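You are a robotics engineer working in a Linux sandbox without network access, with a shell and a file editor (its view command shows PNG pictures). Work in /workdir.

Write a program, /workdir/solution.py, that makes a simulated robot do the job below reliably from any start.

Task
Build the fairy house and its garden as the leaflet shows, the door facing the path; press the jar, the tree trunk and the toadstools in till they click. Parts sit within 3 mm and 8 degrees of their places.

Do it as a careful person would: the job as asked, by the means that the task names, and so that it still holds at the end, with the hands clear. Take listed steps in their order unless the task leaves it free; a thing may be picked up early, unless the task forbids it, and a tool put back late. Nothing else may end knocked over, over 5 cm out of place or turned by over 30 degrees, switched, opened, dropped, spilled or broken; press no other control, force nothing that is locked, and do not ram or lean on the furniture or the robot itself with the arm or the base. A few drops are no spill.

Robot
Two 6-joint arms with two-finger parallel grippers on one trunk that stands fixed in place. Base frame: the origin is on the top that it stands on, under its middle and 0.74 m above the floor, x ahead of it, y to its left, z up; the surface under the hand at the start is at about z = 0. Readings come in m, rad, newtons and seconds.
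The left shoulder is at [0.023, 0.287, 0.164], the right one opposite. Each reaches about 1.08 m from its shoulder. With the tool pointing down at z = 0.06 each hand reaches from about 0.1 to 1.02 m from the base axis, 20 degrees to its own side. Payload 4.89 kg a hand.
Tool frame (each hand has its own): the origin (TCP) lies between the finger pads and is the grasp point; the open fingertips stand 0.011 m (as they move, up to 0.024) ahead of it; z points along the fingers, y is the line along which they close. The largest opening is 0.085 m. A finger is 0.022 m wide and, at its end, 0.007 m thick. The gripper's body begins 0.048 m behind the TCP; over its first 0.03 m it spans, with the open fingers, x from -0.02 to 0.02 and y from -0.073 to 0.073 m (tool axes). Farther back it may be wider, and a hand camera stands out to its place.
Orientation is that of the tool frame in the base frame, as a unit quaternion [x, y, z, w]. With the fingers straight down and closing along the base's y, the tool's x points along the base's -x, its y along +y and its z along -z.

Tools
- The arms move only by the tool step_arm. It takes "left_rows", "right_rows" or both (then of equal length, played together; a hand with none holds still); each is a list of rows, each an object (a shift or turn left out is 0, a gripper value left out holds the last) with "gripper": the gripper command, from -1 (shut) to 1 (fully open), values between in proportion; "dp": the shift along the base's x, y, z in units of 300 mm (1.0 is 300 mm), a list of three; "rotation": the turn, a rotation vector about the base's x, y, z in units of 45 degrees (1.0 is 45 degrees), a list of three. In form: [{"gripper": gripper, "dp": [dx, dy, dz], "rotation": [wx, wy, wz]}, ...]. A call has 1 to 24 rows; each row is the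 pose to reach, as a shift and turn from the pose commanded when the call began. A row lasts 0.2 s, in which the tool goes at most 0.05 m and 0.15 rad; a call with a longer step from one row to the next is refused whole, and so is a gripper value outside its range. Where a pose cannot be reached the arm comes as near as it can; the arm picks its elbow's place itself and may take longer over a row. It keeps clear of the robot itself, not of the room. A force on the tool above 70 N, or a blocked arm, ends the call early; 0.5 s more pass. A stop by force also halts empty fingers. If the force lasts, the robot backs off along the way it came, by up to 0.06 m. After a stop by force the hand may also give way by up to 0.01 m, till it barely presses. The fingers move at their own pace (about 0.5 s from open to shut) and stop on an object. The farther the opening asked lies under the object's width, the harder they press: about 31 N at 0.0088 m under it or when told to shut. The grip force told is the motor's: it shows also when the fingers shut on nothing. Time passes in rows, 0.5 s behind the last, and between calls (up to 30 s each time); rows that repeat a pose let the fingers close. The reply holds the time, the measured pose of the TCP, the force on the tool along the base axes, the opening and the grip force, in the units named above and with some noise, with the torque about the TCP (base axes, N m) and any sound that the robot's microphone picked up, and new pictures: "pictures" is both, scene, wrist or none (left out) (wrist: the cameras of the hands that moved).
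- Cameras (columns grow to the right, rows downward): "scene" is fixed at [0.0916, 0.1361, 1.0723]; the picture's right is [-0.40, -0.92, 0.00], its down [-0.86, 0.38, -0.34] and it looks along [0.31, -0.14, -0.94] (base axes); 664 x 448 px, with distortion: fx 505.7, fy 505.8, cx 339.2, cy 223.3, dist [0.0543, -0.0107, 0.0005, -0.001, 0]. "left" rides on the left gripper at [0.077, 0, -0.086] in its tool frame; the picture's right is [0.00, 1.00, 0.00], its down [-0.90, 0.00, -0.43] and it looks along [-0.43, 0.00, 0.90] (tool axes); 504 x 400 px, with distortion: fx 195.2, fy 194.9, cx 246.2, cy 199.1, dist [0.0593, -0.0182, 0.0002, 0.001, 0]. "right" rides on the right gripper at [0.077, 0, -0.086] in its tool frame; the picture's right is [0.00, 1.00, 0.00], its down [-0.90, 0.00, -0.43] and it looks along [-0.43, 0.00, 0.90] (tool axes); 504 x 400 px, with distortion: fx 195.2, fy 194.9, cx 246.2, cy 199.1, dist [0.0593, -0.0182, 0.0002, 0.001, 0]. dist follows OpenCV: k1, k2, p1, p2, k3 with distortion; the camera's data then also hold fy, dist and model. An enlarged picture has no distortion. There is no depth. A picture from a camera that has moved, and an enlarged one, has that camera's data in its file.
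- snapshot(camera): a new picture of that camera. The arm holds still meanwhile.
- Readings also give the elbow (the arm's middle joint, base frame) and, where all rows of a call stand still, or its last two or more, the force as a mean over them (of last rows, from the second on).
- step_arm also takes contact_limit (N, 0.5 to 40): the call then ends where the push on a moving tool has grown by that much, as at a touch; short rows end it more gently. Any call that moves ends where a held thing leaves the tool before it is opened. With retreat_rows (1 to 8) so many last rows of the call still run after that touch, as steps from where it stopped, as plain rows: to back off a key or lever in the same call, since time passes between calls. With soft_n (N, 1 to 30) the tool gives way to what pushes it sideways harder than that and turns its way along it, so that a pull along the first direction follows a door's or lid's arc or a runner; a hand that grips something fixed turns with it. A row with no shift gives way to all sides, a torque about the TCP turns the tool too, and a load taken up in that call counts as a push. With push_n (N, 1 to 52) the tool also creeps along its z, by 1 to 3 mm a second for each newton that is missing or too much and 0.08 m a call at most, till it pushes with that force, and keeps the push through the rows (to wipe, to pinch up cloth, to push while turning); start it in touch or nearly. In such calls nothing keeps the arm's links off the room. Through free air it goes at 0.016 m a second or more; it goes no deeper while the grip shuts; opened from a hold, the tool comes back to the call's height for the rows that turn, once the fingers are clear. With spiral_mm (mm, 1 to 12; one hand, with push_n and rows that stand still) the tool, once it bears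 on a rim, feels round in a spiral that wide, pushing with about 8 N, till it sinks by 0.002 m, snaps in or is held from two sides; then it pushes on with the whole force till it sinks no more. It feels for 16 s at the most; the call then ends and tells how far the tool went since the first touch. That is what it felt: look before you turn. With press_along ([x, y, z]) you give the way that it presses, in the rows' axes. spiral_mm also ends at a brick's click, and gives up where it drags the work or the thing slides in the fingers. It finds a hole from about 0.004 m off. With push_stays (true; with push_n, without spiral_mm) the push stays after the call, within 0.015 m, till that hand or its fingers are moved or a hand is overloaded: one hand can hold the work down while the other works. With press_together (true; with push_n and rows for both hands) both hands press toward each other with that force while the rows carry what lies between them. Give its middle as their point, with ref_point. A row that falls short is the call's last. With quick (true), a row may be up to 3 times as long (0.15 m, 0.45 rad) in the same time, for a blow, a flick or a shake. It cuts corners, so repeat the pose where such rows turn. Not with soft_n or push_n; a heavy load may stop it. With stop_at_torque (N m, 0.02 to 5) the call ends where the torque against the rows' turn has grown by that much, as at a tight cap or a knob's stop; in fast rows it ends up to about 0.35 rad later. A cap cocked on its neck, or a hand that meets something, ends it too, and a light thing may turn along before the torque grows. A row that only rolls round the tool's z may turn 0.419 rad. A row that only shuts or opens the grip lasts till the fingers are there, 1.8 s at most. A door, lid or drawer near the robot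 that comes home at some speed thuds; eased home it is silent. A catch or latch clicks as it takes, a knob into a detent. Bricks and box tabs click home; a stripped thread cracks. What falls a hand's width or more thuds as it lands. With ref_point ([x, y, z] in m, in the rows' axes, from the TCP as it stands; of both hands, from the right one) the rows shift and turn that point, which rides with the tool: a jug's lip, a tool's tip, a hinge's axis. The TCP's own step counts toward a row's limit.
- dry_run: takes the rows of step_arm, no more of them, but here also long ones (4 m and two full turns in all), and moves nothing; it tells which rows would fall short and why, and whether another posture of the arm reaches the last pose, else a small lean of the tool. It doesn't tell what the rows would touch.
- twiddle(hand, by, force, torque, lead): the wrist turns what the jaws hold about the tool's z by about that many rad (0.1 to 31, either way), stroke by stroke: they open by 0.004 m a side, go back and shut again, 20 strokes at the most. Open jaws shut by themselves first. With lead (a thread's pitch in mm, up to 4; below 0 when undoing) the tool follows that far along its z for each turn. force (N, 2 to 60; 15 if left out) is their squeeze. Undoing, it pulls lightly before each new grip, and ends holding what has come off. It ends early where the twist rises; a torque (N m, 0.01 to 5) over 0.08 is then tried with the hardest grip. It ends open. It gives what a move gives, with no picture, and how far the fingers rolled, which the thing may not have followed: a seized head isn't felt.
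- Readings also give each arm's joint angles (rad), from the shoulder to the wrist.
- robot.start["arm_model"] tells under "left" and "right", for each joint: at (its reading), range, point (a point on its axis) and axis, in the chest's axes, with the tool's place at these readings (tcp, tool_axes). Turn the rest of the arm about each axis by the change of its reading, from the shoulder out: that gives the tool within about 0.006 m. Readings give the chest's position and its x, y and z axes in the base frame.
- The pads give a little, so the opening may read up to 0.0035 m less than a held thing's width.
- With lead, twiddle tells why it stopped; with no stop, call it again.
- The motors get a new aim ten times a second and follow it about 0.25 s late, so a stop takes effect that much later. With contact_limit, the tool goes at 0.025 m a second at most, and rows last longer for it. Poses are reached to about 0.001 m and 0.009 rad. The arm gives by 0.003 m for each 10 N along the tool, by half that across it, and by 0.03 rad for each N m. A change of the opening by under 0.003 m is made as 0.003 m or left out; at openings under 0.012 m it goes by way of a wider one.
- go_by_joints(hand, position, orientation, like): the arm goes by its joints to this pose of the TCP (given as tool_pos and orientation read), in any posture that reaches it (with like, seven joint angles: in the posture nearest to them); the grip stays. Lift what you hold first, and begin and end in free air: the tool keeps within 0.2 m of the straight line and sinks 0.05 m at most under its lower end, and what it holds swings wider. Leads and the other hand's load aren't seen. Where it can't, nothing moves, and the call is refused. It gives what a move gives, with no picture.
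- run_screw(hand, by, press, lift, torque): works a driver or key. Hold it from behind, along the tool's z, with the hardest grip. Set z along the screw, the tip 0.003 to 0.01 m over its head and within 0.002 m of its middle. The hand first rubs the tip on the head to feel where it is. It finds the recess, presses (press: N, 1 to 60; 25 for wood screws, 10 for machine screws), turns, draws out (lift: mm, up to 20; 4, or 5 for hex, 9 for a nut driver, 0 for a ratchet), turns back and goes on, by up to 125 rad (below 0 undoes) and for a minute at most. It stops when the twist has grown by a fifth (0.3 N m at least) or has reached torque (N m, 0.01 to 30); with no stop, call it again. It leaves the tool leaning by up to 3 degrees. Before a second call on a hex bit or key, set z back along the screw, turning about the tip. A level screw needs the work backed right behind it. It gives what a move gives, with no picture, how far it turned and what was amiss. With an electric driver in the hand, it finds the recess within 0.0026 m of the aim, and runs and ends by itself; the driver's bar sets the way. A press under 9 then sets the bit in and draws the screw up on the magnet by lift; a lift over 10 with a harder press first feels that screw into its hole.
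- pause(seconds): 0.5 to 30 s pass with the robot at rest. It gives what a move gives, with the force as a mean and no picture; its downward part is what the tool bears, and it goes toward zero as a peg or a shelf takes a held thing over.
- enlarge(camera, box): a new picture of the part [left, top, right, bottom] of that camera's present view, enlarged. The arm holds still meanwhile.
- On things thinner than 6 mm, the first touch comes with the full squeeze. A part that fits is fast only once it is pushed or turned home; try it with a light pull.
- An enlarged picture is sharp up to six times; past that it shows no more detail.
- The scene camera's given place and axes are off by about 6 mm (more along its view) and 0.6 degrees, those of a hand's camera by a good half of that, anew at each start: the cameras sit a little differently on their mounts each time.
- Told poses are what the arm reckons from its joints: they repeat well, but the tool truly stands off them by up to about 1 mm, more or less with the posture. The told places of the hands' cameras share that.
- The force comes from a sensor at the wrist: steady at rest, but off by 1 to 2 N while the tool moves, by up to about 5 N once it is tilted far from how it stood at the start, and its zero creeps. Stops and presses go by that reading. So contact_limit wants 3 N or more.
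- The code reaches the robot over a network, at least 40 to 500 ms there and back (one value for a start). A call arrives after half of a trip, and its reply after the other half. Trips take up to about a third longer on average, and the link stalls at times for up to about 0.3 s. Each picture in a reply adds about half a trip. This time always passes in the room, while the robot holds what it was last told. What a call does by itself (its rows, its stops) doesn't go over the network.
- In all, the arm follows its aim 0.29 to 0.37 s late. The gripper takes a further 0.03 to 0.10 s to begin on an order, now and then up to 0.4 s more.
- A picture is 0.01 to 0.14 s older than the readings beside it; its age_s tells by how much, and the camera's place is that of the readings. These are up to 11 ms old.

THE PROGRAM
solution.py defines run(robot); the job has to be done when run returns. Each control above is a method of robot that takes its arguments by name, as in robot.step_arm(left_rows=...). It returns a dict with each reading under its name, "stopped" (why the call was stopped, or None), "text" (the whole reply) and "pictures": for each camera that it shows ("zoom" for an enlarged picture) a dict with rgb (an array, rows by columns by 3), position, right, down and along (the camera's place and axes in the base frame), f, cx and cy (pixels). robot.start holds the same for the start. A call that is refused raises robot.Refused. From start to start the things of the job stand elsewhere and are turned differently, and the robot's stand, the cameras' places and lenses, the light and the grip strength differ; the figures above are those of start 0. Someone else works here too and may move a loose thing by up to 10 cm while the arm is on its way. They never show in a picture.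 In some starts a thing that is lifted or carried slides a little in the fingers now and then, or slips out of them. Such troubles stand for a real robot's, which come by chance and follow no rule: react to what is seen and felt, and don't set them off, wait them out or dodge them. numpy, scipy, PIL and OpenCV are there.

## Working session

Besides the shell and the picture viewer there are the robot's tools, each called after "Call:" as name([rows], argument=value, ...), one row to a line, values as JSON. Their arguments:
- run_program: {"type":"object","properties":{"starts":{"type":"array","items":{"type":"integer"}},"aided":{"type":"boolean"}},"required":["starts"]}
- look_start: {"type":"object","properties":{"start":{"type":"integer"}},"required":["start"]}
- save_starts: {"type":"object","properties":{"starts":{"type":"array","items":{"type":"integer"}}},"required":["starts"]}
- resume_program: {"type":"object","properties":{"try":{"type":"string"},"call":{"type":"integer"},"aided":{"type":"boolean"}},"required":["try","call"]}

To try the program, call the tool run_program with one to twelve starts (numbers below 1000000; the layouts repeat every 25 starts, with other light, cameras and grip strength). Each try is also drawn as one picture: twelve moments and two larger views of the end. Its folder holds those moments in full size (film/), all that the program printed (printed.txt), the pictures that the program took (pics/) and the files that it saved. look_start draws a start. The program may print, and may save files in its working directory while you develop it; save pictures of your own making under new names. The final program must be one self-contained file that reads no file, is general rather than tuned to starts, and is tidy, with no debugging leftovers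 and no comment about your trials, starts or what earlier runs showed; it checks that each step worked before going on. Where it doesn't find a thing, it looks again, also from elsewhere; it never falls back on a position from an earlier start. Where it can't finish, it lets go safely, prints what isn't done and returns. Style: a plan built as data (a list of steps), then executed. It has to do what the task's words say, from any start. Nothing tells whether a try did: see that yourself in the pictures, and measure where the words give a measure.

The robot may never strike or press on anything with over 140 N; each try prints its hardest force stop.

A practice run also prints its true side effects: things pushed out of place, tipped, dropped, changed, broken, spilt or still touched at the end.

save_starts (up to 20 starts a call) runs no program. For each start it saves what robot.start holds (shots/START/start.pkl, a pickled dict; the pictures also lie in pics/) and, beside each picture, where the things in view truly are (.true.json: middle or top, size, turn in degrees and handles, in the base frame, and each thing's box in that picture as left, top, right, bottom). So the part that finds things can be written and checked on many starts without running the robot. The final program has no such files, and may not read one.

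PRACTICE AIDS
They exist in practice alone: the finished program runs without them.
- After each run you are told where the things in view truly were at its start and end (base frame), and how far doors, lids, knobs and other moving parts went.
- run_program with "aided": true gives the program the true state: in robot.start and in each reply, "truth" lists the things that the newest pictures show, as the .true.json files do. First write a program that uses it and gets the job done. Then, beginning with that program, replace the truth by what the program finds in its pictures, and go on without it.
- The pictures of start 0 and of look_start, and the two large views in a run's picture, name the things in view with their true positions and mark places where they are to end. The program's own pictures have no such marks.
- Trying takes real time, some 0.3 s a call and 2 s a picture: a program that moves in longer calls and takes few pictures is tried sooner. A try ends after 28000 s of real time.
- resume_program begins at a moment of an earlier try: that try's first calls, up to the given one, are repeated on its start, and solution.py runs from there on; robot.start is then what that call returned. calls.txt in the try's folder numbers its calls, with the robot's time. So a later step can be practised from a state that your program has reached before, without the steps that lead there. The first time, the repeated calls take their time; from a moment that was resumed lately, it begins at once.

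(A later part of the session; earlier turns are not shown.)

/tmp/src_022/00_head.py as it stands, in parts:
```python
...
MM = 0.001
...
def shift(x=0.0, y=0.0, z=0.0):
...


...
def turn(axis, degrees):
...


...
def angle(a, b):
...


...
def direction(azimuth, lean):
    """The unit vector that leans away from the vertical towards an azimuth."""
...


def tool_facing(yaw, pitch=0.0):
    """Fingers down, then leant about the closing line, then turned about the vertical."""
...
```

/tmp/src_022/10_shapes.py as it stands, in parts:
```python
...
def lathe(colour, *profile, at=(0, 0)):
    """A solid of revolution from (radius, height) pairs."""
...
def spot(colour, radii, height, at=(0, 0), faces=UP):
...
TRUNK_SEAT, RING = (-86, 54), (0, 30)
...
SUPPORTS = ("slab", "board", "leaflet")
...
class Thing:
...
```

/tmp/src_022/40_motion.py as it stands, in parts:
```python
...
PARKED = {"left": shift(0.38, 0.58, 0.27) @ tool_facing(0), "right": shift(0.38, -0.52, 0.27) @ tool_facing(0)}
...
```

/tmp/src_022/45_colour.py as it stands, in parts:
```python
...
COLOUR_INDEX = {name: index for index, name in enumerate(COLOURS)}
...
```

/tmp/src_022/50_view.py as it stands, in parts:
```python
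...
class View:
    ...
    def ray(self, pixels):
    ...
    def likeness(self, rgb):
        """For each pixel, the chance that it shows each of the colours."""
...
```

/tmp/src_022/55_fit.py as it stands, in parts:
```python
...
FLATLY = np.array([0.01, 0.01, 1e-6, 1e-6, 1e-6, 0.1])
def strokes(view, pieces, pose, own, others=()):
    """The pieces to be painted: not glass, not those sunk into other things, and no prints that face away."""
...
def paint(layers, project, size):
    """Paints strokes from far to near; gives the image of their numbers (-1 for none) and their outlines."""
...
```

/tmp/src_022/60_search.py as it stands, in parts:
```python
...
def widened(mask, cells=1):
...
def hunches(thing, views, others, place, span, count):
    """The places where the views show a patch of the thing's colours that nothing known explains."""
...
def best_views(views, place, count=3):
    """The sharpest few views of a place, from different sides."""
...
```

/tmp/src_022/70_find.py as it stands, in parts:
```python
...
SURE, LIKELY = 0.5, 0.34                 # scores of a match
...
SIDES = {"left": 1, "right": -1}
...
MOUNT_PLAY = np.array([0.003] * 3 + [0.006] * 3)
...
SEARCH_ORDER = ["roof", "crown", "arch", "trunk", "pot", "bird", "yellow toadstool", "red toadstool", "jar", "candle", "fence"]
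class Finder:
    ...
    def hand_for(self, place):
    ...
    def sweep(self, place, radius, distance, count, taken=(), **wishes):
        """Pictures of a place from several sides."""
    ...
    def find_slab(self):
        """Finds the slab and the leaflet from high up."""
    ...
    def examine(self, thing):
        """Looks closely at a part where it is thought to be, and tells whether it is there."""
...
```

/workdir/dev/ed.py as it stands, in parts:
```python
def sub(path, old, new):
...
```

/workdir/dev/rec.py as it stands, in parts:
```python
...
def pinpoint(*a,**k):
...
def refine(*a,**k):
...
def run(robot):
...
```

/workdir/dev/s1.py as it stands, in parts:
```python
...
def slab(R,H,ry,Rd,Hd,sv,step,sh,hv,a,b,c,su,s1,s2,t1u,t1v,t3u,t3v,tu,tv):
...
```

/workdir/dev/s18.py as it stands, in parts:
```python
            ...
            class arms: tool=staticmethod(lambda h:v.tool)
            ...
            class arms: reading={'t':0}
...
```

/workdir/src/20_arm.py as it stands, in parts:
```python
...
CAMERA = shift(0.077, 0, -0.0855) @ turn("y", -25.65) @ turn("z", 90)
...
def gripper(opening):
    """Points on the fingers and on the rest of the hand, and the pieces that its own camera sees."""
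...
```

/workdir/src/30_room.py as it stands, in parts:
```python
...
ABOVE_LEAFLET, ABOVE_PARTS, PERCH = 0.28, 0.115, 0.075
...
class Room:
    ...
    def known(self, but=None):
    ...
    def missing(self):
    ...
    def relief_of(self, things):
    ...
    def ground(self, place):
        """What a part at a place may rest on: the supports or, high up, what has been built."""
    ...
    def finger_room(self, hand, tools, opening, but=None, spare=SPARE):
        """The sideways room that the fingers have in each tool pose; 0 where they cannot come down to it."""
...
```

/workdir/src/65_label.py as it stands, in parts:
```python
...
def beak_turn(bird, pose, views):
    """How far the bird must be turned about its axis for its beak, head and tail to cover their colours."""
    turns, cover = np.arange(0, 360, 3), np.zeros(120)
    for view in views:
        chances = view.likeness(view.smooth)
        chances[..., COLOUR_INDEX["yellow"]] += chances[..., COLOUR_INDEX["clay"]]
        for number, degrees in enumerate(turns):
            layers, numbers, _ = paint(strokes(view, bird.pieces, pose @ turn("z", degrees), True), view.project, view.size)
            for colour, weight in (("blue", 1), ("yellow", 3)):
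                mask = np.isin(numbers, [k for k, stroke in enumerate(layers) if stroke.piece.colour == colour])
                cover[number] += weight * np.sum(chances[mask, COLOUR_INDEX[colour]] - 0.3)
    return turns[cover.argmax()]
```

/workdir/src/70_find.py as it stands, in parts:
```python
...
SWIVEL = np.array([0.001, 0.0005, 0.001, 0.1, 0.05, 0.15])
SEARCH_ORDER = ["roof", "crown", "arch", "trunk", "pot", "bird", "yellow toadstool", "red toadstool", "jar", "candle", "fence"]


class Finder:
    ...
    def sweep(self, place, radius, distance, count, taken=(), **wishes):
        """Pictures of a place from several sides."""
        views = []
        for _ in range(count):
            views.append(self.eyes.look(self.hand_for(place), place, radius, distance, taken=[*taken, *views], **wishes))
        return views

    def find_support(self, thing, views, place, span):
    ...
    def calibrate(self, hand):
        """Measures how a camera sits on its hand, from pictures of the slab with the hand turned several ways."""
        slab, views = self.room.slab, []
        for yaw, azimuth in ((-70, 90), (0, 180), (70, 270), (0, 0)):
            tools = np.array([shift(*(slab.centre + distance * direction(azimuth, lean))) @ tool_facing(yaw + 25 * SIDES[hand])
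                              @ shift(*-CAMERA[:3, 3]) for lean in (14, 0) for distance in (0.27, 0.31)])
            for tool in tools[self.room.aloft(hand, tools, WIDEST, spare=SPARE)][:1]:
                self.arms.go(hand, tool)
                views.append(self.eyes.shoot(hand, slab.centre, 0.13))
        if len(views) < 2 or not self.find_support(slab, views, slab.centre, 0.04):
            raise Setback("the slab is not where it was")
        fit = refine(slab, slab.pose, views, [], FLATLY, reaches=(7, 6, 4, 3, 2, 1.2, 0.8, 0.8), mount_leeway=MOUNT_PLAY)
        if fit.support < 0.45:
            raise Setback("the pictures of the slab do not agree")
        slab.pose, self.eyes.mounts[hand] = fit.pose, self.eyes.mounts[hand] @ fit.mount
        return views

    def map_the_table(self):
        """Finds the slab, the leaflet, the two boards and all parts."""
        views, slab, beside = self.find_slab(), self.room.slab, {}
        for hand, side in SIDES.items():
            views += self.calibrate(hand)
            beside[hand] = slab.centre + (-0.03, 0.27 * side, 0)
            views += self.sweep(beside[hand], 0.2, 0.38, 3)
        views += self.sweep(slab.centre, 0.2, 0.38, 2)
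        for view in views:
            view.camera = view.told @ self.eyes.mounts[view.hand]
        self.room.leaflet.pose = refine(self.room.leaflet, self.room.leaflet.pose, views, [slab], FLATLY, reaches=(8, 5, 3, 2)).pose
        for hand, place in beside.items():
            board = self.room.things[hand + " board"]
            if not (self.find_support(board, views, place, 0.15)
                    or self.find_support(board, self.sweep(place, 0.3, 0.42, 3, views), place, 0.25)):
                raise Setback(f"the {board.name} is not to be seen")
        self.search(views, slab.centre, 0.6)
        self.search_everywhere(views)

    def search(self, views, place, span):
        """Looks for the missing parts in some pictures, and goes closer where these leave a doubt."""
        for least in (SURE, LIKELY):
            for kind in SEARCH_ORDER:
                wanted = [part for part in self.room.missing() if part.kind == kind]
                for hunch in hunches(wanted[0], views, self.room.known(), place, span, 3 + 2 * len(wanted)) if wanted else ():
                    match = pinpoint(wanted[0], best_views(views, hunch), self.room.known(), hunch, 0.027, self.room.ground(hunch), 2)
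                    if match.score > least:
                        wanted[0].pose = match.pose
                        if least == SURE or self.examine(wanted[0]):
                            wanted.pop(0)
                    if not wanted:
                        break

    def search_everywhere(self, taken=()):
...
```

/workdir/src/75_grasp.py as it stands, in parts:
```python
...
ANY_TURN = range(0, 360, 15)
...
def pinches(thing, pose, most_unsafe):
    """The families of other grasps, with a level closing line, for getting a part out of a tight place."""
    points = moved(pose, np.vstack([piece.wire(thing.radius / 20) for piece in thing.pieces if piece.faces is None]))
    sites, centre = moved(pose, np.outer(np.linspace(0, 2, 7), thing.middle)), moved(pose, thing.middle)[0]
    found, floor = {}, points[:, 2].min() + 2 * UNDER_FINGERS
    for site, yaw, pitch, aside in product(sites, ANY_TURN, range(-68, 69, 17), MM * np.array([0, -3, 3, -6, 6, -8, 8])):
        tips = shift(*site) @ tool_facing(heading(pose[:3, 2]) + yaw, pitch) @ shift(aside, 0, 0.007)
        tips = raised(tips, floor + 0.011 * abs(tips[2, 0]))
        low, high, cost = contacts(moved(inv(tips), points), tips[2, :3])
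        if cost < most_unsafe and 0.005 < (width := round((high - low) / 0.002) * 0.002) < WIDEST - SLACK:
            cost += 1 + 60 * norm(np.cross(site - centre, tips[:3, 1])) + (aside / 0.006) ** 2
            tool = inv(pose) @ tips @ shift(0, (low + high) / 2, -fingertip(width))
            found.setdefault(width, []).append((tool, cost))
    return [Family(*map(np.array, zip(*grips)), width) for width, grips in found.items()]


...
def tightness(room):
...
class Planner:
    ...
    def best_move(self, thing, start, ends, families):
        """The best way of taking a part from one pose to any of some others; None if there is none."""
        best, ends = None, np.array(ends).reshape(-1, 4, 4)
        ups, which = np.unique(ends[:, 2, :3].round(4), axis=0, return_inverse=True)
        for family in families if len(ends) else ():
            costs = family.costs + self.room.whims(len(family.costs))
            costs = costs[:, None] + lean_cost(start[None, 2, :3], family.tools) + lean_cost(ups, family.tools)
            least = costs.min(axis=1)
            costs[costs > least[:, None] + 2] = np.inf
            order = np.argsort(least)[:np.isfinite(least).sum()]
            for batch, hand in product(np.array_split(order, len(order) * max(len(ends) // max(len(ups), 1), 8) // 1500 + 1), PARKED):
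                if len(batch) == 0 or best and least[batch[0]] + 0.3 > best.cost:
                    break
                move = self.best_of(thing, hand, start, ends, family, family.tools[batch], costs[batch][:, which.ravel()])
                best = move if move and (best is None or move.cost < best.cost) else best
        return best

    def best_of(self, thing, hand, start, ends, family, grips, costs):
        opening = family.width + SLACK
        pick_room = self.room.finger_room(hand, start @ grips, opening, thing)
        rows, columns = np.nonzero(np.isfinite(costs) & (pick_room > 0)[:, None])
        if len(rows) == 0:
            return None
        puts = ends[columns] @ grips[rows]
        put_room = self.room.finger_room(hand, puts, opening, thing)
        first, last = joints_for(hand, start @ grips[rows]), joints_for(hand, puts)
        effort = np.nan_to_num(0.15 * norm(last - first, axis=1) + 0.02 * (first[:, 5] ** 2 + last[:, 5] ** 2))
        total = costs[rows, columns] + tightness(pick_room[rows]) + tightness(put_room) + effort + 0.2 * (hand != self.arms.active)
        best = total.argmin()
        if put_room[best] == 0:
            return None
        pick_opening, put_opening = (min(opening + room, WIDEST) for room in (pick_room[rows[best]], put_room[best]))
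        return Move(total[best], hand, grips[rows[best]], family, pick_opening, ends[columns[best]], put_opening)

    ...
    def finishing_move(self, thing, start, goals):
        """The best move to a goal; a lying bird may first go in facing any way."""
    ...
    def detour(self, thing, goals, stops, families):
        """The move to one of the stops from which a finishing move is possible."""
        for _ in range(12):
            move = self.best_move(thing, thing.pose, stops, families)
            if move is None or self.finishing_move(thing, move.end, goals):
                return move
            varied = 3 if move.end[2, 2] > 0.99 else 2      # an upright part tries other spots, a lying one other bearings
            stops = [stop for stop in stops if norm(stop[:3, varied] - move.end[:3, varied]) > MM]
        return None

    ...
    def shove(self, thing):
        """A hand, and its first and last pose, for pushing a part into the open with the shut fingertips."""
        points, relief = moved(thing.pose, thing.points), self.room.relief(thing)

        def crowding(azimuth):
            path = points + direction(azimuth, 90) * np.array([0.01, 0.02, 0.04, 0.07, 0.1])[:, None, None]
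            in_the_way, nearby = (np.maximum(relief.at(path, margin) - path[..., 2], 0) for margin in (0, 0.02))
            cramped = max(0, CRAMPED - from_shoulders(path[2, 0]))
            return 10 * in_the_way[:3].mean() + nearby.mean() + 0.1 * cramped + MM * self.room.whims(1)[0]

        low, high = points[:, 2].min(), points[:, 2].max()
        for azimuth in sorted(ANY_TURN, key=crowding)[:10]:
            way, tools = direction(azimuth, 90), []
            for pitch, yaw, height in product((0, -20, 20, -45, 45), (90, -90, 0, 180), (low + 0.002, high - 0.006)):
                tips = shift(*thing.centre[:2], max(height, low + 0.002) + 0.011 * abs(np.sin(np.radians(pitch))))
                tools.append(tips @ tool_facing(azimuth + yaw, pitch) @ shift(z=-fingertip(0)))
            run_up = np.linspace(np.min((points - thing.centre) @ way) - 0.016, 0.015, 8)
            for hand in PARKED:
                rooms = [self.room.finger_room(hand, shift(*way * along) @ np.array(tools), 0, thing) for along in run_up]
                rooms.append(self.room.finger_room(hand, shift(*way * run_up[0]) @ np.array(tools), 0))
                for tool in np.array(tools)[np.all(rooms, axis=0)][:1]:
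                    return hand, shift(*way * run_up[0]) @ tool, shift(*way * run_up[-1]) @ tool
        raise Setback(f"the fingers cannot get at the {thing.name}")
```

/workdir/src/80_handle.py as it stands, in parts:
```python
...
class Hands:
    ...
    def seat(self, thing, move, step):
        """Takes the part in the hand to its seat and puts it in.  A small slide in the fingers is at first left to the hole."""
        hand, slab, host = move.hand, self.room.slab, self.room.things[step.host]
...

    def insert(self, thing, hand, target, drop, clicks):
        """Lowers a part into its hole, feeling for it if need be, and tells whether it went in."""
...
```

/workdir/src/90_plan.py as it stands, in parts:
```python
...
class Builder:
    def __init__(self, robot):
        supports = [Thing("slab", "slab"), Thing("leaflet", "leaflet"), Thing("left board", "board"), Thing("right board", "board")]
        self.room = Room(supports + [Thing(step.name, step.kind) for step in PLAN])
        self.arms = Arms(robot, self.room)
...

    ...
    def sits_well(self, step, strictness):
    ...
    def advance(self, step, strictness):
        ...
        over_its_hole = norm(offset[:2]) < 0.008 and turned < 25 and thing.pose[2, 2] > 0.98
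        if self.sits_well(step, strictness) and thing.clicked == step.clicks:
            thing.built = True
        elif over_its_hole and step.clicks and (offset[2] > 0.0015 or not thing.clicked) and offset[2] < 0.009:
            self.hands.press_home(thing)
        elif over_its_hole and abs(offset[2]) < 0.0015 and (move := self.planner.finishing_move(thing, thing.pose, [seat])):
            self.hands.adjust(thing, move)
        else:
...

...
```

```bash
cd /workdir; cat src/55_fit.py; sed -n 85,100p src/10_shapes.py; sed -n 84,94p src/30_room.py
```

```text
# ---------------------------------------------------------------- fitting shapes to pictures

Stroke = namedtuple("Stroke", "depth piece points own")
Fit = namedtuple("Fit", "pose mount support")
FREELY = np.array([0.01, 0.01, 0.01, 0.3, 0.3, 0.3])
FLATLY = np.array([0.01, 0.01, 1e-6, 1e-6, 1e-6, 0.1])


def strokes(view, pieces, pose, own, others=()):
    """The pieces to be painted: not glass, not those sunk into other things, and no prints that face away."""
    found, depth = [], None
    for piece in pieces:
        middle = moved(pose, piece.middle)[0]
        if piece.faces is None:
            sunk = any(host.faces is None and host.size > piece.size and host.contains(local)
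                       for other in others if norm(other.centre - middle) < other.radius
                       for local in moved(inv(other.pose), middle) for host in other.pieces)
            depth = None if sunk or piece.colour == "glass" else 9.0 if piece.size > 0.15 else norm(middle - view.eye)
        if depth is not None and (piece.faces is None or unit(view.eye - middle) @ pose[:3, :3] @ piece.faces > 0.3):
            found.append(Stroke(depth, piece, moved(pose, piece.points), own))
    return found


def surroundings(view, others):
    """The strokes for the hand and for the other things in a view."""
    near = [other for other in others
            if angle(other.centre - view.eye, view.ray(view.size / 2)) < view.spread + 70 * other.radius / norm(other.centre - view.eye)]
    return (strokes(view, gripper(round(view.opening, 3)).pieces, view.tool, False)
            + [stroke for other in near for stroke in strokes(view, other.pieces, other.pose, False, set(near) - {other})])


def paint(layers, project, size):
    """Paints strokes from far to near; gives the image of their numbers (-1 for none) and their outlines."""
    layers = sorted(layers, key=lambda stroke: -stroke.depth)
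    image, hulls = np.full(size[::-1], -1, np.int16), []
    for number, stroke in enumerate(layers):
        pixels = np.clip(project(stroke.points), -2e4, 2e4)
        hulls.append(cv2.convexHull(pixels.astype(np.float32), returnPoints=False)[:, 0])
        cv2.fillConvexPoly(image, np.rint(pixels[hulls[-1]] * 16).astype(np.int32), number, shift=4)
    return layers, image, hulls


def outline(layers, view):
    """Points on the visible outlines of a thing's own strokes, their outward normals and their colours."""
    layers, image, hulls = paint(layers, view.project, view.size)
    colours = np.array([stroke.piece.colour for stroke in layers] + ["none"])
    points, normals, inks = [np.zeros((0, 3))], [np.zeros((0, 2))], [colours[:0]]
    for number, (stroke, hull) in enumerate(zip(layers, hulls)):
        if not stroke.own or len(hull) < 3:
            continue
        corners = stroke.points[np.r_[hull, hull[0]]]
        sides = np.diff(view.project(corners), axis=0)
        run = np.r_[0, np.cumsum(norm(sides, axis=1))]
        along = np.interp(np.linspace(0, run[-1], int(min(run[-1] / 4 + 4, 400)), endpoint=False), run, np.arange(len(run)))
        index = along.astype(int)
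        spots = corners[index] + (along - index)[:, None] * (corners[index + 1] - corners[index])
        outward, pixels = unit(sides[index] @ [[0, -1], [1, 0]]), view.project(spots)
        inner, outer = (image[tuple(np.clip(np.rint(pixels + reach * outward), 0, view.size - 1).astype(int).T[::-1])]
                        for reach in (-1.2, 2))
        seen = view.shows(pixels) & (inner == number) & (outer < number) & (colours[outer] != stroke.piece.colour)
        points.append(spots[seen])
        normals.append(outward[seen])
        inks.append(colours[inner[seen]])
    return np.vstack(points), np.vstack(normals), np.concatenate(inks)


def find_edges(view, pixels, normals, inks, reach):
    """How far along its normal the picture's edge lies from each outline pixel, and how clear that edge is."""
    steps = np.linspace(-1, 1, 2 * int(min(reach + 3, 24)) + 1) * (reach + 3)
    track = (pixels[:, None] + steps[:, None] * normals[:, None]).astype(np.float32)
    profile = cv2.remap(view.smooth, track, None, cv2.INTER_LINEAR, borderMode=cv2.BORDER_REPLICATE)
    slope = norm(np.gradient(profile @ OPPONENT, axis=1), axis=-1) / (profile.mean(axis=(1, 2))[:, None] + 25)
    own = np.take_along_axis(view.likeness(profile), np.array([COLOUR_INDEX[ink] for ink in inks])[:, None, None], -1)[..., 0]
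    wide = np.pad(own, ((0, 0), (3, 3)), mode="edge")
    worth = slope * (0.25 + np.maximum(wide[:, :-6] - wide[:, 6:], -0.2)) * np.exp(-0.5 * (steps / reach * 1.3) ** 2)
    worth[:, 1:-1] *= (slope[:, 1:-1] >= slope[:, :-2]) & (slope[:, 1:-1] >= slope[:, 2:])
    best, rows = worth[:, 1:-1].argmax(axis=1) + 1, np.arange(len(pixels))
    before, peak, after = (slope[rows, best + k] for k in (-1, 0, 1))
    fraction = np.clip(0.5 * (before - after) / np.minimum(before - 2 * peak + after, -1e-9), -0.5, 0.5)
    return steps[best] + fraction * (steps[1] - steps[0]), np.clip(worth[rows, best] / 0.02, 0, 1)


def refine(thing, pose, views, others, leeway=FREELY, frame=None, reaches=(4, 3, 2, 1.2, 0.8, 0.8), mount_leeway=1e-6):
    """Moves a thing's outline onto the edges in the views.

    `leeway` is how far it may be expected to shift along and turn about the axes of `frame`;
    `mount_leeway` is the same for the camera on its mount.  Gives the pose, the mount's change,
    and the share of the outline that has a clear edge under it.
    """
    frame = shift(*moved(pose, thing.middle)[0]) if frame is None else frame
    stiffness = np.r_[leeway, np.broadcast_to(mount_leeway, 6)] ** -2.0
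    change, start, cameras, support = np.zeros(12), pose, [view.camera for view in views], 0.0
    settings = [surroundings(view, others) for view in views]
    for reach in reaches:
        rows, misses, weights, scales = [], [], [], []
        for view, setting in zip(views, settings):
            points, normals, inks = outline(setting + strokes(view, thing.pieces, pose, True, others), view)
            if len(points) == 0:
                continue
            local = moved(inv(view.camera), points)
            density = view.focal / local[:, 2]
            miss, clear = find_edges(view, view.project(points), normals, inks, max(reach * MM * density.mean(), 2.0))
            pull = np.c_[normals, -np.sum(normals * local[:, :2], axis=1) / local[:, 2]]
            framed = pull @ view.camera[:3, :3].T @ frame[:3, :3]
            rows.append(np.c_[framed, np.cross(moved(inv(frame), points), framed), -pull, -np.cross(local, pull)])
            misses.append(miss / density)
            weights.append(clear)
            scales.append(np.maximum(0.3 * reach * MM, 0.6 / density))
        if not rows:
            break
        rows, misses, weights, scales = map(np.concatenate, (rows, misses, weights, scales))
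        step = np.zeros(12)
        for _ in range(6):
            trust = weights / (1 + ((misses - rows @ step) / scales) ** 2) / (3 * scales) ** 2
            step = np.linalg.solve(rows.T * trust @ rows + np.diag(stiffness), rows.T * trust @ misses - stiffness * change)
        change += step
        support = float(np.sum(weights * (np.abs(misses - rows @ step) < 2 * scales)) / max(len(weights), 40))
        pose = frame @ twist(change[:6]) @ inv(frame) @ start
        for view, camera in zip(views, cameras):
            view.camera = camera @ twist(change[6:])
    return Fit(pose, twist(change[6:]), support)


SMALL_HOLES = [(s * x, y) for s in (-1, 1) for x, y in [(17, -68), (50, -68), (94, -68), (107, -36), (107, 8)]]
TAIL = solid("blue", [(x, y, z + d) for x in (-2.9, 2.9) for y, z in ((5, 18), (12.9, 22.7)) for d in (-1, 1)])

SHAPES = {
    "slab": [plate("lawn", 240, 170, 22, 12.7)]
            + [spot("white", (9.35, 6.1), 22.5, (2 * (i % 2) - 1, -7 - 14 * i)) for i in range(6)]
            + [spot("dark", 3.5, 22, at) for at in SMALL_HOLES]
            + [spot("dark", 4.5, 22, at) for at in STOOL_SEATS + [TRUNK_SEAT]]
            + [lathe("wood", (28.8, 22), (28.8, 32), at=RING), spot("dark", 25.5, 32, RING), spot("wood", 21.5, 32, RING)],
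    "board": [plate("wood", 200, 240, 18, 6)],
    "leaflet": [solid("paper", [(x, y, z) for x in (-210, 210) for y, z in ((0, 0), (135, 265), (140, 263), (5, 0))])],
    "candle": [lathe("white", (17.9, 0), (17.9, 17.5), (17, 19)),
               lathe("yellow", (3, 19), (4.3, 23.5), (3.2, 30.5), (0.3, 37.5))],
    "jar": [lathe("cream", (29, 15), (29, 75.5)), spot("white", 29, 75.5), spot("white", 29, 15, faces=-UP),
            lathe("glass", (25, 0), (25, 15)), lathe("glass", (29, 75.5), (27, 78))],
    "yellow toadstool": toadstool("yellow"),

    def relief(self, but=None):
        return self.relief_of(self.known(but))

    def ground(self, place):
        """What a part at a place may rest on: the supports or, high up, what has been built."""
        return self.relief_of([thing for thing in self.known() if thing.kind in SUPPORTS or thing.built and place[2] > PERCH])

    def settled(self, thing, pose):
        """The pose of a lying part with a slight gap between it and the ground taken out."""
        points = moved(pose, thing.points)
```

```bash
cd /workdir; cat src/60_search.py
```

```text
# ---------------------------------------------------------------- searching pictures for a thing

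Match = namedtuple("Match", "score pose merit", defaults=(0.0,))

# The tilts in which a thing may be found, each with the turns about its own axis that look different.
ROUND = (0,)
ATTITUDES = {
    "slab": {0: range(0, 360, 6)},
    "board": {0: range(0, 180, 6)},
    "leaflet": {0: range(-120, -59, 5)},
    "candle": dict.fromkeys((0, 25, 90, 135), ROUND),
    "jar": dict.fromkeys((0, 72, 90, 108, 180), ROUND),
    "yellow toadstool": dict.fromkeys((0, 25, 50, 73, 95, 115, 138, 160, 180), ROUND),
    "red toadstool": dict.fromkeys((0, 25, 50, 73, 95, 115, 138, 160, 180), ROUND),
    "trunk": dict.fromkeys((0, 70, 90, 110), ROUND),
    "crown": dict.fromkeys((0, 30, 60, 90), ROUND),
    "bird": {0: range(0, 360, 30), 60: (-90, 90), 88: (-120, -60, 0, 60, 120), 112: (-120, -60, 0, 60, 120), 145: (-90, 90)},
    "roof": dict.fromkeys((0, 15, 120), ROUND),
    "pot": dict.fromkeys((0, 30, 60, 88, 120, 180), ROUND),
    "fence": {0: range(0, 180, 12), 65: (0,), 90: (0, 90), 115: (0,), 180: range(0, 180, 15)},
    "arch": {0: range(0, 180, 12), 72: (0,), 90: (0, 90), 108: (0,)},
}


@lru_cache(maxsize=None)
def attitudes(kind):
    found = []
    for tilt, rolls in ATTITUDES[kind].items():
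        count = max(1, round((30 if kind in ("fence", "arch", "trunk", "jar") else 18) * np.sin(np.radians(tilt))))
        found += [turn("z", 360 * k / count) @ turn("x", tilt) @ turn("z", roll) for k in range(count) for roll in rolls]
    return found


def level_grid(cell, half):
    steps = np.arange(-half, half + 1) * cell
    return np.stack([*np.meshgrid(steps, steps), np.zeros((len(steps),) * 2)], -1)


def edge_field(channels):
    """The way and the strength of the edges in an image's channels, as the two parts of the doubled angle."""
    across, down = (np.array([cv2.Sobel(channel, cv2.CV_32F, *order, scale=1 / 8) for channel in channels])
                    for order in ((1, 0), (0, 1)))
    return np.sum([across ** 2 - down ** 2, 2 * across * down], axis=1), np.sum(across ** 2 + down ** 2, axis=0)


def widened(mask, cells=1):
    return cv2.dilate(mask.astype(np.uint8), None, iterations=cells) > 0


class Chart:
    """A view redrawn on a level grid round a point, as evidence of each colour and of edges."""

    def __init__(self, view, centre, cell, half, others):
        self.view, self.centre, self.cell = view, centre, cell
        pixels = view.project(centre + level_grid(cell, half)).astype(np.float32)
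        blur = max(0.6, 0.4 * cell * view.focal / norm(centre - view.eye))
        rgb = cv2.remap(cv2.GaussianBlur(view.rgb.astype(np.float32), (0, 0), blur), pixels, None, cv2.INTER_LINEAR,
                        borderMode=cv2.BORDER_REPLICATE)
        layers, numbers, _ = paint(surroundings(view, others), view.project, view.size)
        numbers = cv2.remap(numbers, pixels, None, cv2.INTER_NEAREST, borderValue=-1)
        self.known = np.array([stroke.piece.colour for stroke in layers] + ["none"])[numbers]
        self.seen = view.shows(pixels) & (self.known != "hand")
        self.colours = np.moveaxis(view.likeness(rgb), -1, 0).copy()
        for name in {stroke.piece.colour for stroke in layers} & set(COLOURS) - {"wood", "lawn"}:
            self.colours[COLOUR_INDEX[name]] *= ~widened(self.known == name)
        self.colours[:, ~self.seen] = self.colours[:, self.seen].mean(axis=1, keepdims=True) if self.seen.any() else 0
        ways, power = edge_field(np.moveaxis(np.log(rgb + 15) @ OPPONENT, -1, 0))
        unexplained = ~widened(~self.seen) & (cv2.dilate(numbers, None) == cv2.erode(numbers, None))
        self.edges = np.array([cv2.GaussianBlur(way * unexplained / (power + 0.045 ** 2), (0, 0), 0.6) for way in ways])

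    @cached_property
    def spectra(self):
        return fft.rfft2(np.r_[self.colours, self.edges], [fft.next_fast_len(len(self.seen), real=True)] * 2)

    def response(self, layers, half):
        """How well the strokes fit (about 1 at best), for each level shift that the chart has room for."""
        def flatten(points):
            rays = points - self.view.eye
            hits = self.view.eye + rays * (self.centre[2] - self.view.eye[2]) / np.minimum(rays[:, 2:], -0.02)
            return (hits - self.centre)[:, :2] / self.cell + half

        layers, numbers, _ = paint(layers, flatten, (2 * half + 1,) * 2)
        inks = np.array([2 * COLOUR_INDEX[stroke.piece.colour] + (stroke.piece.faces is not None) if stroke.own else -1
                         for stroke in layers] + [-1])[numbers]
        present = np.unique(inks[inks >= 0])
        colours, printed = np.divmod(present, 2)
        shifts, size = len(self.seen) - 2 * half, [self.spectra.shape[1]] * 2
        if printed.all():
            return np.zeros((shifts, shifts))
        masks = (inks == present[:, None, None]).astype(np.float32)
        shares = masks.sum(axis=(1, 2)) ** 0.7
        shares = np.where(printed, 0.2, shares / shares[printed == 0].sum())
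        bands = [cv2.dilate(mask, None, iterations=3) - mask for mask in masks]
        ways, power = edge_field(masks)
        kernels = [share * (mask / mask.sum() - band / max(band.sum(), 1)) for share, mask, band in zip(shares, masks, bands)]
        spectra = fft.rfft2(np.r_[kernels, ways / max(power.sum(), 1)], size)
        return 0.6 * fft.irfft2(np.sum(spectra.conj() * self.spectra[[*colours, -2, -1]], axis=0), size)[:shifts, :shifts]


def grain(thing):
    """The cell size for charting a thing, and how many cells its image may reach from its middle."""
    cell = float(np.clip(thing.radius / 22, 0.0009, 0.006))
    return cell, int(min(1.5 * thing.radius + 0.008, thing.radius + 0.03) / cell) + 3


def agreement(thing, pose, views, others):
    """How well the views bear out that a thing has this pose."""
    centre, (cell, half) = moved(pose, thing.middle)[0], grain(thing)
    scores, weights = [], []
    for view in views:
        chart = Chart(view, centre, cell, half, others)
        layers = surroundings(view, others) + strokes(view, thing.pieces, pose, True, others)
        scores.append(chart.response(layers, half)[0, 0])
        weights.append(chart.seen[half // 2:-half // 2, half // 2:-half // 2].mean())
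    return float(np.sum(scores) / max(np.sum(weights), 0.7))


def scan(thing, views, others, place, span, ground, count=3):
    """The best few rough poses of a thing that rests within `span` of a place."""
    cell, half = grain(thing)
    reach = int(span / cell)
    offsets = level_grid(cell, reach)
    floor = ground.at(place + offsets).round(3)
    levels = {float(level): widened(floor == level, int(0.008 / cell)) if level == 0 else floor == level
              for level in ([floor.max()] if floor.max() > PERCH else np.float32([0, 0.018, 0.022, 0.032])) if level in floor}
    if not (levels and views):
        return []
    centre = np.r_[place[:2], np.mean(list(levels)) + min(thing.middle[2], 0.03) * (thing.kind != "leaflet")]
    charts = [Chart(view, centre, cell, half + reach, others) for view in views]
    cover = sum(cv2.blur(chart.seen.astype(np.float32), (half, half))[half:-half, half:-half] for chart in charts)
    bodies = [piece for piece in thing.pieces if piece.colour != "peg" or piece.middle[2] > PEG_LENGTH]
    matches = []
    for attitude, (level, allowed) in product(attitudes(thing.kind), levels.items()):
        middle, lowest = moved(attitude, thing.middle)[0], moved(attitude, thing.points)[:, 2].min()
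        in_hole = level > 0 and attitude[2, 2] > 0.99 and len(bodies) < len(thing.pieces)
        pose = shift(*(centre - middle)[:2], level - lowest - PEG_LENGTH * in_hole) @ attitude
        scores = sum(chart.response(strokes(chart.view, bodies if in_hole else thing.pieces, pose, True), half)
                     for chart in charts) / np.maximum(cover, 0.7)
        best = np.unravel_index(np.where(allowed, scores, -1).argmax(), scores.shape)
        matches.append(Match(scores[best], shift(*offsets[best]) @ pose))
    return sorted(matches, key=lambda match: -match.score)[:count]


def pinpoint(thing, views, others, place, span, ground, count=3, guesses=()):
    """The best fitted pose of a thing near a place.  Its merit counts its score, clear edges, and being a guess."""
    leeway = FLATLY if thing.kind in SUPPORTS else FREELY if len(views) > 1 else FREELY * (1, 1, 0.1, 1, 1, 1)
    reaches = np.geomspace(np.clip(140 * thing.radius, 3, 10), 0.8, 7)
    rough = [match.pose for match in scan(thing, views, others, place, span, ground, count)]
    best = Match(0.0, None)
    for number, pose in enumerate([*guesses, *rough]):
        fit = refine(thing, pose, views, others, leeway, reaches=reaches)
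        score = agreement(thing, fit.pose, views, others)
        merit = score + 0.6 * fit.support + 0.05 * (number < len(guesses))
        if merit > best.merit:
            best = Match(score, fit.pose, merit)
    return best


def hunches(thing, views, others, place, span, count):
    """The places where the views show a patch of the thing's colours that nothing known explains."""
    main = max(thing.pieces, key=lambda piece: piece.size)
    cell, half = 0.003, int(span / 0.003)
    centre, width = np.r_[place[:2], 0.025], max(np.sort(np.ptp(main.points, axis=0))[1] / 4 / cell, 1.5)
    weights, votes, voters = np.zeros(len(COLOURS), np.float32), 0, 0
    weights[COLOUR_INDEX["cream"]] = 0.3 * any(piece.colour == "cream" for piece in thing.pieces)
    weights[COLOUR_INDEX[main.colour]] = 1
    for view in views:
        chart = Chart(view, centre, cell, half, others)
        usable = chart.seen & ~widened(chart.known == "paper", 4) & ~widened(~np.isin(chart.known, ("none", "wood", "lawn")))
        patch = np.tensordot(weights, np.maximum(chart.colours - 0.35, 0), 1) * usable
        patch = cv2.GaussianBlur(patch, (0, 0), width) - cv2.GaussianBlur(patch, (0, 0), 4 * width)
        edginess = cv2.GaussianBlur(norm(chart.edges, axis=0), (0, 0), 2 * width)
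        votes, voters = votes + cv2.dilate(patch * edginess, None, iterations=2), voters + usable
    votes = cv2.GaussianBlur(votes / np.maximum(voters, 1.5), (0, 0), 1.5)
    places = []
    while len(places) < count and votes.max() > 0.001:
        row, column = np.unravel_index(votes.argmax(), votes.shape)
        places.append(centre + cell * np.array([column - half, row - half, 0]))
        cv2.circle(votes, (int(column), int(row)), int(max(0.025, 0.9 * thing.radius) / cell), 0, -1)
    return places


def best_views(views, place, count=3):
    """The sharpest few views of a place, from different sides."""
    chosen = []
    for view in sorted(views, key=lambda view: norm(view.eye - place) / view.focal):
        if (view.shows(view.project(place), 0.02 * view.focal / norm(view.eye - place))
                and all(angle(view.eye - place, other.eye - place) > 15 for other in chosen)):
            chosen.append(view)
    return chosen[:count]
```

```bash
cd /workdir; cp -r src /tmp/src_023b; cat > /tmp/t1.py <<'EOF'
import sys; sys.path.insert(0,'dev')
from ed import *
sub('src/10_shapes.py','''            + [lathe("wood", (28.8, 22), (28.8, 32), at=RING), spot("dark", 25.5, 32, RING), spot("wood", 21.5, 32, RING)],''',
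'''            + [lathe("wood", (28.8, 22), (28.8, 32), at=RING)]
            + [spot("dark", 25.5, 32, RING), spot("wood", 21.5, 32, RING)],''')
sub('src/30_room.py','''        return self.relief_of([thing for thing in self.known() if thing.kind in SUPPORTS or thing.built and place[2] > PERCH])''',
'''        perched = place[2] > PERCH
        return self.relief_of([thing for thing in self.known() if thing.kind in SUPPORTS or thing.built and perched])''')
sub('src/55_fit.py','''    near = [other for other in others
            if angle(other.centre - view.eye, view.ray(view.size / 2)) < view.spread + 70 * other.radius / norm(other.centre - view.eye)]
    return (strokes(view, gripper(round(view.opening, 3)).pieces, view.tool, False)
            + [stroke for other in near for stroke in strokes(view, other.pieces, other.pose, False, set(near) - {other})])
''','''    near = [other for other in others if angle(ray := other.centre - view.eye, view.ray(view.size / 2))
            < view.spread + 70 * other.radius / norm(ray)]
    found = strokes(view, gripper(round(view.opening, 3)).pieces, view.tool, False)
    for other in near:
        found += strokes(view, other.pieces, other.pose, False, set(near) - {other})
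    return found
''')
sub('src/55_fit.py','''        along = np.interp(np.linspace(0, run[-1], int(min(run[-1] / 4 + 4, 400)), endpoint=False), run, np.arange(len(run)))
''','''        stations = np.linspace(0, run[-1], int(min(run[-1] / 4 + 4, 400)), endpoint=False)
        along = np.interp(stations, run, np.arange(len(run)))
''')
sub('src/55_fit.py','''    own = np.take_along_axis(view.likeness(profile), np.array([COLOUR_INDEX[ink] for ink in inks])[:, None, None], -1)[..., 0]
''','''    own = view.likeness(profile)[np.arange(len(inks)), :, [COLOUR_INDEX[ink] for ink in inks]]
''')
sub('src/55_fit.py','''            trust = weights / (1 + ((misses - rows @ step) / scales) ** 2) / (3 * scales) ** 2
            step = np.linalg.solve(rows.T * trust @ rows + np.diag(stiffness), rows.T * trust @ misses - stiffness * change)
''','''            trusted = rows.T * (weights / (1 + ((misses - rows @ step) / scales) ** 2) / (3 * scales) ** 2)
            step = np.linalg.solve(trusted @ rows + np.diag(stiffness), trusted @ misses - stiffness * change)
''')
sub('src/60_search.py','''    "bird": {0: range(0, 360, 30), 60: (-90, 90), 88: (-120, -60, 0, 60, 120), 112: (-120, -60, 0, 60, 120), 145: (-90, 90)},''',
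'''    "bird": {0: range(0, 360, 30), 60: (-90, 90), 88: range(-120, 121, 60), 112: range(-120, 121, 60), 145: (-90, 90)},''')
sub('src/60_search.py','''        found += [turn("z", 360 * k / count) @ turn("x", tilt) @ turn("z", roll) for k in range(count) for roll in rolls]
''','''        for k, roll in product(range(count), rolls):
            found.append(turn("z", 360 * k / count) @ turn("x", tilt) @ turn("z", roll))
''')
sub('src/60_search.py','''        kernels = [share * (mask / mask.sum() - band / max(band.sum(), 1)) for share, mask, band in zip(shares, masks, bands)]
        spectra = fft.rfft2(np.r_[kernels, ways / max(power.sum(), 1)], size)
        return 0.6 * fft.irfft2(np.sum(spectra.conj() * self.spectra[[*colours, -2, -1]], axis=0), size)[:shifts, :shifts]
''','''        kernels = [share * (mask / mask.sum() - band / max(band.sum(), 1))
                   for share, mask, band in zip(shares, masks, bands)]
        spectra = fft.rfft2(np.r_[kernels, ways / max(power.sum(), 1)], size).conj() * self.spectra[[*colours, -2, -1]]
        return 0.6 * fft.irfft2(spectra.sum(axis=0), size)[:shifts, :shifts]
''')
sub('src/60_search.py','''    levels = {float(level): widened(floor == level, int(0.008 / cell)) if level == 0 else floor == level
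              for level in ([floor.max()] if floor.max() > PERCH else np.float32([0, 0.018, 0.022, 0.032])) if level in floor}
''','''    levels = {float(level): widened(floor == level, int(0.008 / cell)) if level == 0 else floor == level
              for level in ([floor.max()] if floor.max() > PERCH else LEVELS) if level in floor}
''')
sub('src/60_search.py','''Match = namedtuple("Match", "score pose merit", defaults=(0.0,))
''','''Match = namedtuple("Match", "score pose merit", defaults=(0.0,))
LEVELS = np.float32([0, 0.018, 0.022, 0.032])       # the tops of the table, the boards, the slab and its ring
''')
sub('src/60_search.py','''        usable = chart.seen & ~widened(chart.known == "paper", 4) & ~widened(~np.isin(chart.known, ("none", "wood", "lawn")))
''','''        explained = widened(chart.known == "paper", 4) | widened(~np.isin(chart.known, ("none", "wood", "lawn")))
        usable = chart.seen & ~explained
''')
sub('src/65_label.py','''            layers, numbers, _ = paint(strokes(view, bird.pieces, pose @ turn("z", degrees), True), view.project, view.size)
''','''            turned = strokes(view, bird.pieces, pose @ turn("z", degrees), True)
            layers, numbers, _ = paint(turned, view.project, view.size)
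''')
sub('src/70_find.py','''SEARCH_ORDER = ["roof", "crown", "arch", "trunk", "pot", "bird", "yellow toadstool", "red toadstool", "jar", "candle", "fence"]''',
'''SEARCH_ORDER = ["roof", "crown", "arch", "trunk", "pot", "bird", "yellow toadstool", "red toadstool", "jar", "candle",
                "fence"]''')
sub('src/70_find.py','''            views.append(self.eyes.look(self.hand_for(place), place, radius, distance, taken=[*taken, *views], **wishes))
''','''            hand = self.hand_for(place)
            views.append(self.eyes.look(hand, place, radius, distance, taken=[*taken, *views], **wishes))
''')
sub('src/70_find.py','''            tools = np.array([shift(*(slab.centre + distance * direction(azimuth, lean))) @ tool_facing(yaw + 25 * SIDES[hand])
                              @ shift(*-CAMERA[:3, 3]) for lean in (14, 0) for distance in (0.27, 0.31)])
''','''            eyes = [slab.centre + distance * direction(azimuth, lean) for lean in (14, 0) for distance in (0.27, 0.31)]
            facing = tool_facing(yaw + 25 * SIDES[hand]) @ shift(*-CAMERA[:3, 3])
            tools = np.array([shift(*eye) @ facing for eye in eyes])
''')
sub('src/70_find.py','''        fit = refine(slab, slab.pose, views, [], FLATLY, reaches=(7, 6, 4, 3, 2, 1.2, 0.8, 0.8), mount_leeway=MOUNT_PLAY)
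''','''        reaches = (7, 6, 4, 3, 2, 1.2, 0.8, 0.8)
        fit = refine(slab, slab.pose, views, [], FLATLY, reaches=reaches, mount_leeway=MOUNT_PLAY)
''')
sub('src/70_find.py','''        views, slab, beside = self.find_slab(), self.room.slab, {}
''','''        views, slab, leaflet, beside = self.find_slab(), self.room.slab, self.room.leaflet, {}
''')
sub('src/70_find.py','''        self.room.leaflet.pose = refine(self.room.leaflet, self.room.leaflet.pose, views, [slab], FLATLY, reaches=(8, 5, 3, 2)).pose
''','''        leaflet.pose = refine(leaflet, leaflet.pose, views, [slab], FLATLY, reaches=(8, 5, 3, 2)).pose
''')
sub('src/70_find.py','''        for least in (SURE, LIKELY):
            for kind in SEARCH_ORDER:
                wanted = [part for part in self.room.missing() if part.kind == kind]
                for hunch in hunches(wanted[0], views, self.room.known(), place, span, 3 + 2 * len(wanted)) if wanted else ():
                    match = pinpoint(wanted[0], best_views(views, hunch), self.room.known(), hunch, 0.027, self.room.ground(hunch), 2)
                    if match.score > least:
                        wanted[0].pose = match.pose
                        if least == SURE or self.examine(wanted[0]):
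                            wanted.pop(0)
                    if not wanted:
                        break
''','''        room = self.room
        for least, kind in product((SURE, LIKELY), SEARCH_ORDER):
            wanted = [part for part in room.missing() if part.kind == kind]
            for hunch in hunches(wanted[0], views, room.known(), place, span, 3 + 2 * len(wanted)) if wanted else ():
                match = pinpoint(wanted[0], best_views(views, hunch), room.known(), hunch, 0.027, room.ground(hunch), 2)
                if match.score > least:
                    wanted[0].pose = match.pose
                    if least == SURE or self.examine(wanted[0]):
                        wanted.pop(0)
                if not wanted:
                    break
''')
sub('src/70_find.py','''        views = []

        def look(count):
            views.extend(self.sweep(place, thing.radius + 0.022, 0.22, count, views, thing=thing, lean=45 if jar else 27))
''','''        views, lean = [], 45 if jar else 27

        def look(count):
            views.extend(self.sweep(place, thing.radius + 0.022, 0.22, count, views, thing=thing, lean=lean))
''')
sub('src/75_grasp.py','''    for site, yaw, pitch, aside in product(sites, ANY_TURN, range(-68, 69, 17), MM * np.array([0, -3, 3, -6, 6, -8, 8])):
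''','''    asides = MM * np.array([0, -3, 3, -6, 6, -8, 8])
    for site, yaw, pitch, aside in product(sites, ANY_TURN, range(-68, 69, 17), asides):
''')
sub('src/75_grasp.py','''            for batch, hand in product(np.array_split(order, len(order) * max(len(ends) // max(len(ups), 1), 8) // 1500 + 1), PARKED):
                if len(batch) == 0 or best and least[batch[0]] + 0.3 > best.cost:
                    break
                move = self.best_of(thing, hand, start, ends, family, family.tools[batch], costs[batch][:, which.ravel()])
''','''            batches = np.array_split(order, len(order) * max(len(ends) // len(ups), 8) // 1500 + 1)
            for batch, hand in product(batches, PARKED):
                if len(batch) == 0 or best and least[batch[0]] + 0.3 > best.cost:
                    break
                pairs = costs[batch][:, which.ravel()]
                move = self.best_of(thing, hand, start, ends, family, family.tools[batch], pairs)
''')
sub('src/75_grasp.py','''        total = costs[rows, columns] + tightness(pick_room[rows]) + tightness(put_room) + effort + 0.2 * (hand != self.arms.active)
''','''        effort += 0.2 * (hand != self.arms.active)
        total = costs[rows, columns] + tightness(pick_room[rows]) + tightness(put_room) + effort
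''')
sub('src/75_grasp.py','''        """The move to one of the stops from which a finishing move is possible."""''',
'''        """The move to a stop from which a finishing move is possible.

        If the best stop is of no use, an upright part tries other spots, and a lying one other bearings.
        """''')
sub('src/75_grasp.py','''            varied = 3 if move.end[2, 2] > 0.99 else 2      # an upright part tries other spots, a lying one other bearings
''','''            varied = 3 if move.end[2, 2] > 0.99 else 2
''')
sub('src/75_grasp.py','''                rooms = [self.room.finger_room(hand, shift(*way * along) @ np.array(tools), 0, thing) for along in run_up]
                rooms.append(self.room.finger_room(hand, shift(*way * run_up[0]) @ np.array(tools), 0))
                for tool in np.array(tools)[np.all(rooms, axis=0)][:1]:
''','''                rooms = [self.room.finger_room(hand, shift(*way * along) @ tools, 0, thing) for along in run_up]
                rooms.append(self.room.finger_room(hand, shift(*way * run_up[0]) @ tools, 0))
                for tool in np.array(tools)[np.all(rooms, axis=0)][:1]:
''')
sub('src/80_handle.py','''        """Takes the part in the hand to its seat and puts it in.  A small slide in the fingers is at first left to the hole."""''',
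'''        """Takes the part in the hand to its seat and puts it in; the hole makes up for a small slide in the fingers."""''')
sub('src/90_plan.py','''        supports = [Thing("slab", "slab"), Thing("leaflet", "leaflet"), Thing("left board", "board"), Thing("right board", "board")]
''','''        supports = [Thing(name, name.split()[-1]) for name in ("slab", "leaflet", "left board", "right board")]
''')
sub('src/90_plan.py','''        elif over_its_hole and abs(offset[2]) < 0.0015 and (move := self.planner.finishing_move(thing, thing.pose, [seat])):
''','''        elif in_its_hole and (move := self.planner.finishing_move(thing, thing.pose, [seat])):
''')
sub('src/90_plan.py','''        if self.sits_well(step, strictness) and thing.clicked == step.clicks:
''','''        in_its_hole = over_its_hole and abs(offset[2]) < 0.0015
        if self.sits_well(step, strictness) and thing.clicked == step.clicks:
''')
EOF
python3 /tmp/t1.py; awk 'length>120{print FILENAME":"FNR": "$0}' src/*.py; ./build.sh dev/rec.py; cd dev; (OPENBLAS_NUM_THREADS=1 timeout 550 python3 fake.py 0 > /tmp/f0.txt 2>&1 &) ; OPENBLAS_NUM_THREADS=1 timeout 550 python3 fake.py 2 > /tmp/f2.txt 2>&1; tail -n 25 /tmp/f0.txt /tmp/f2.txt | cut -c1-200
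```

```text
2072 solution.py
==> /tmp/f0.txt <==

==> /tmp/f2.txt <==
== start 2 19
The fairy house and its garden are built.
129 pictures, t 679.9999999999994 cpu 139
calls 311
```

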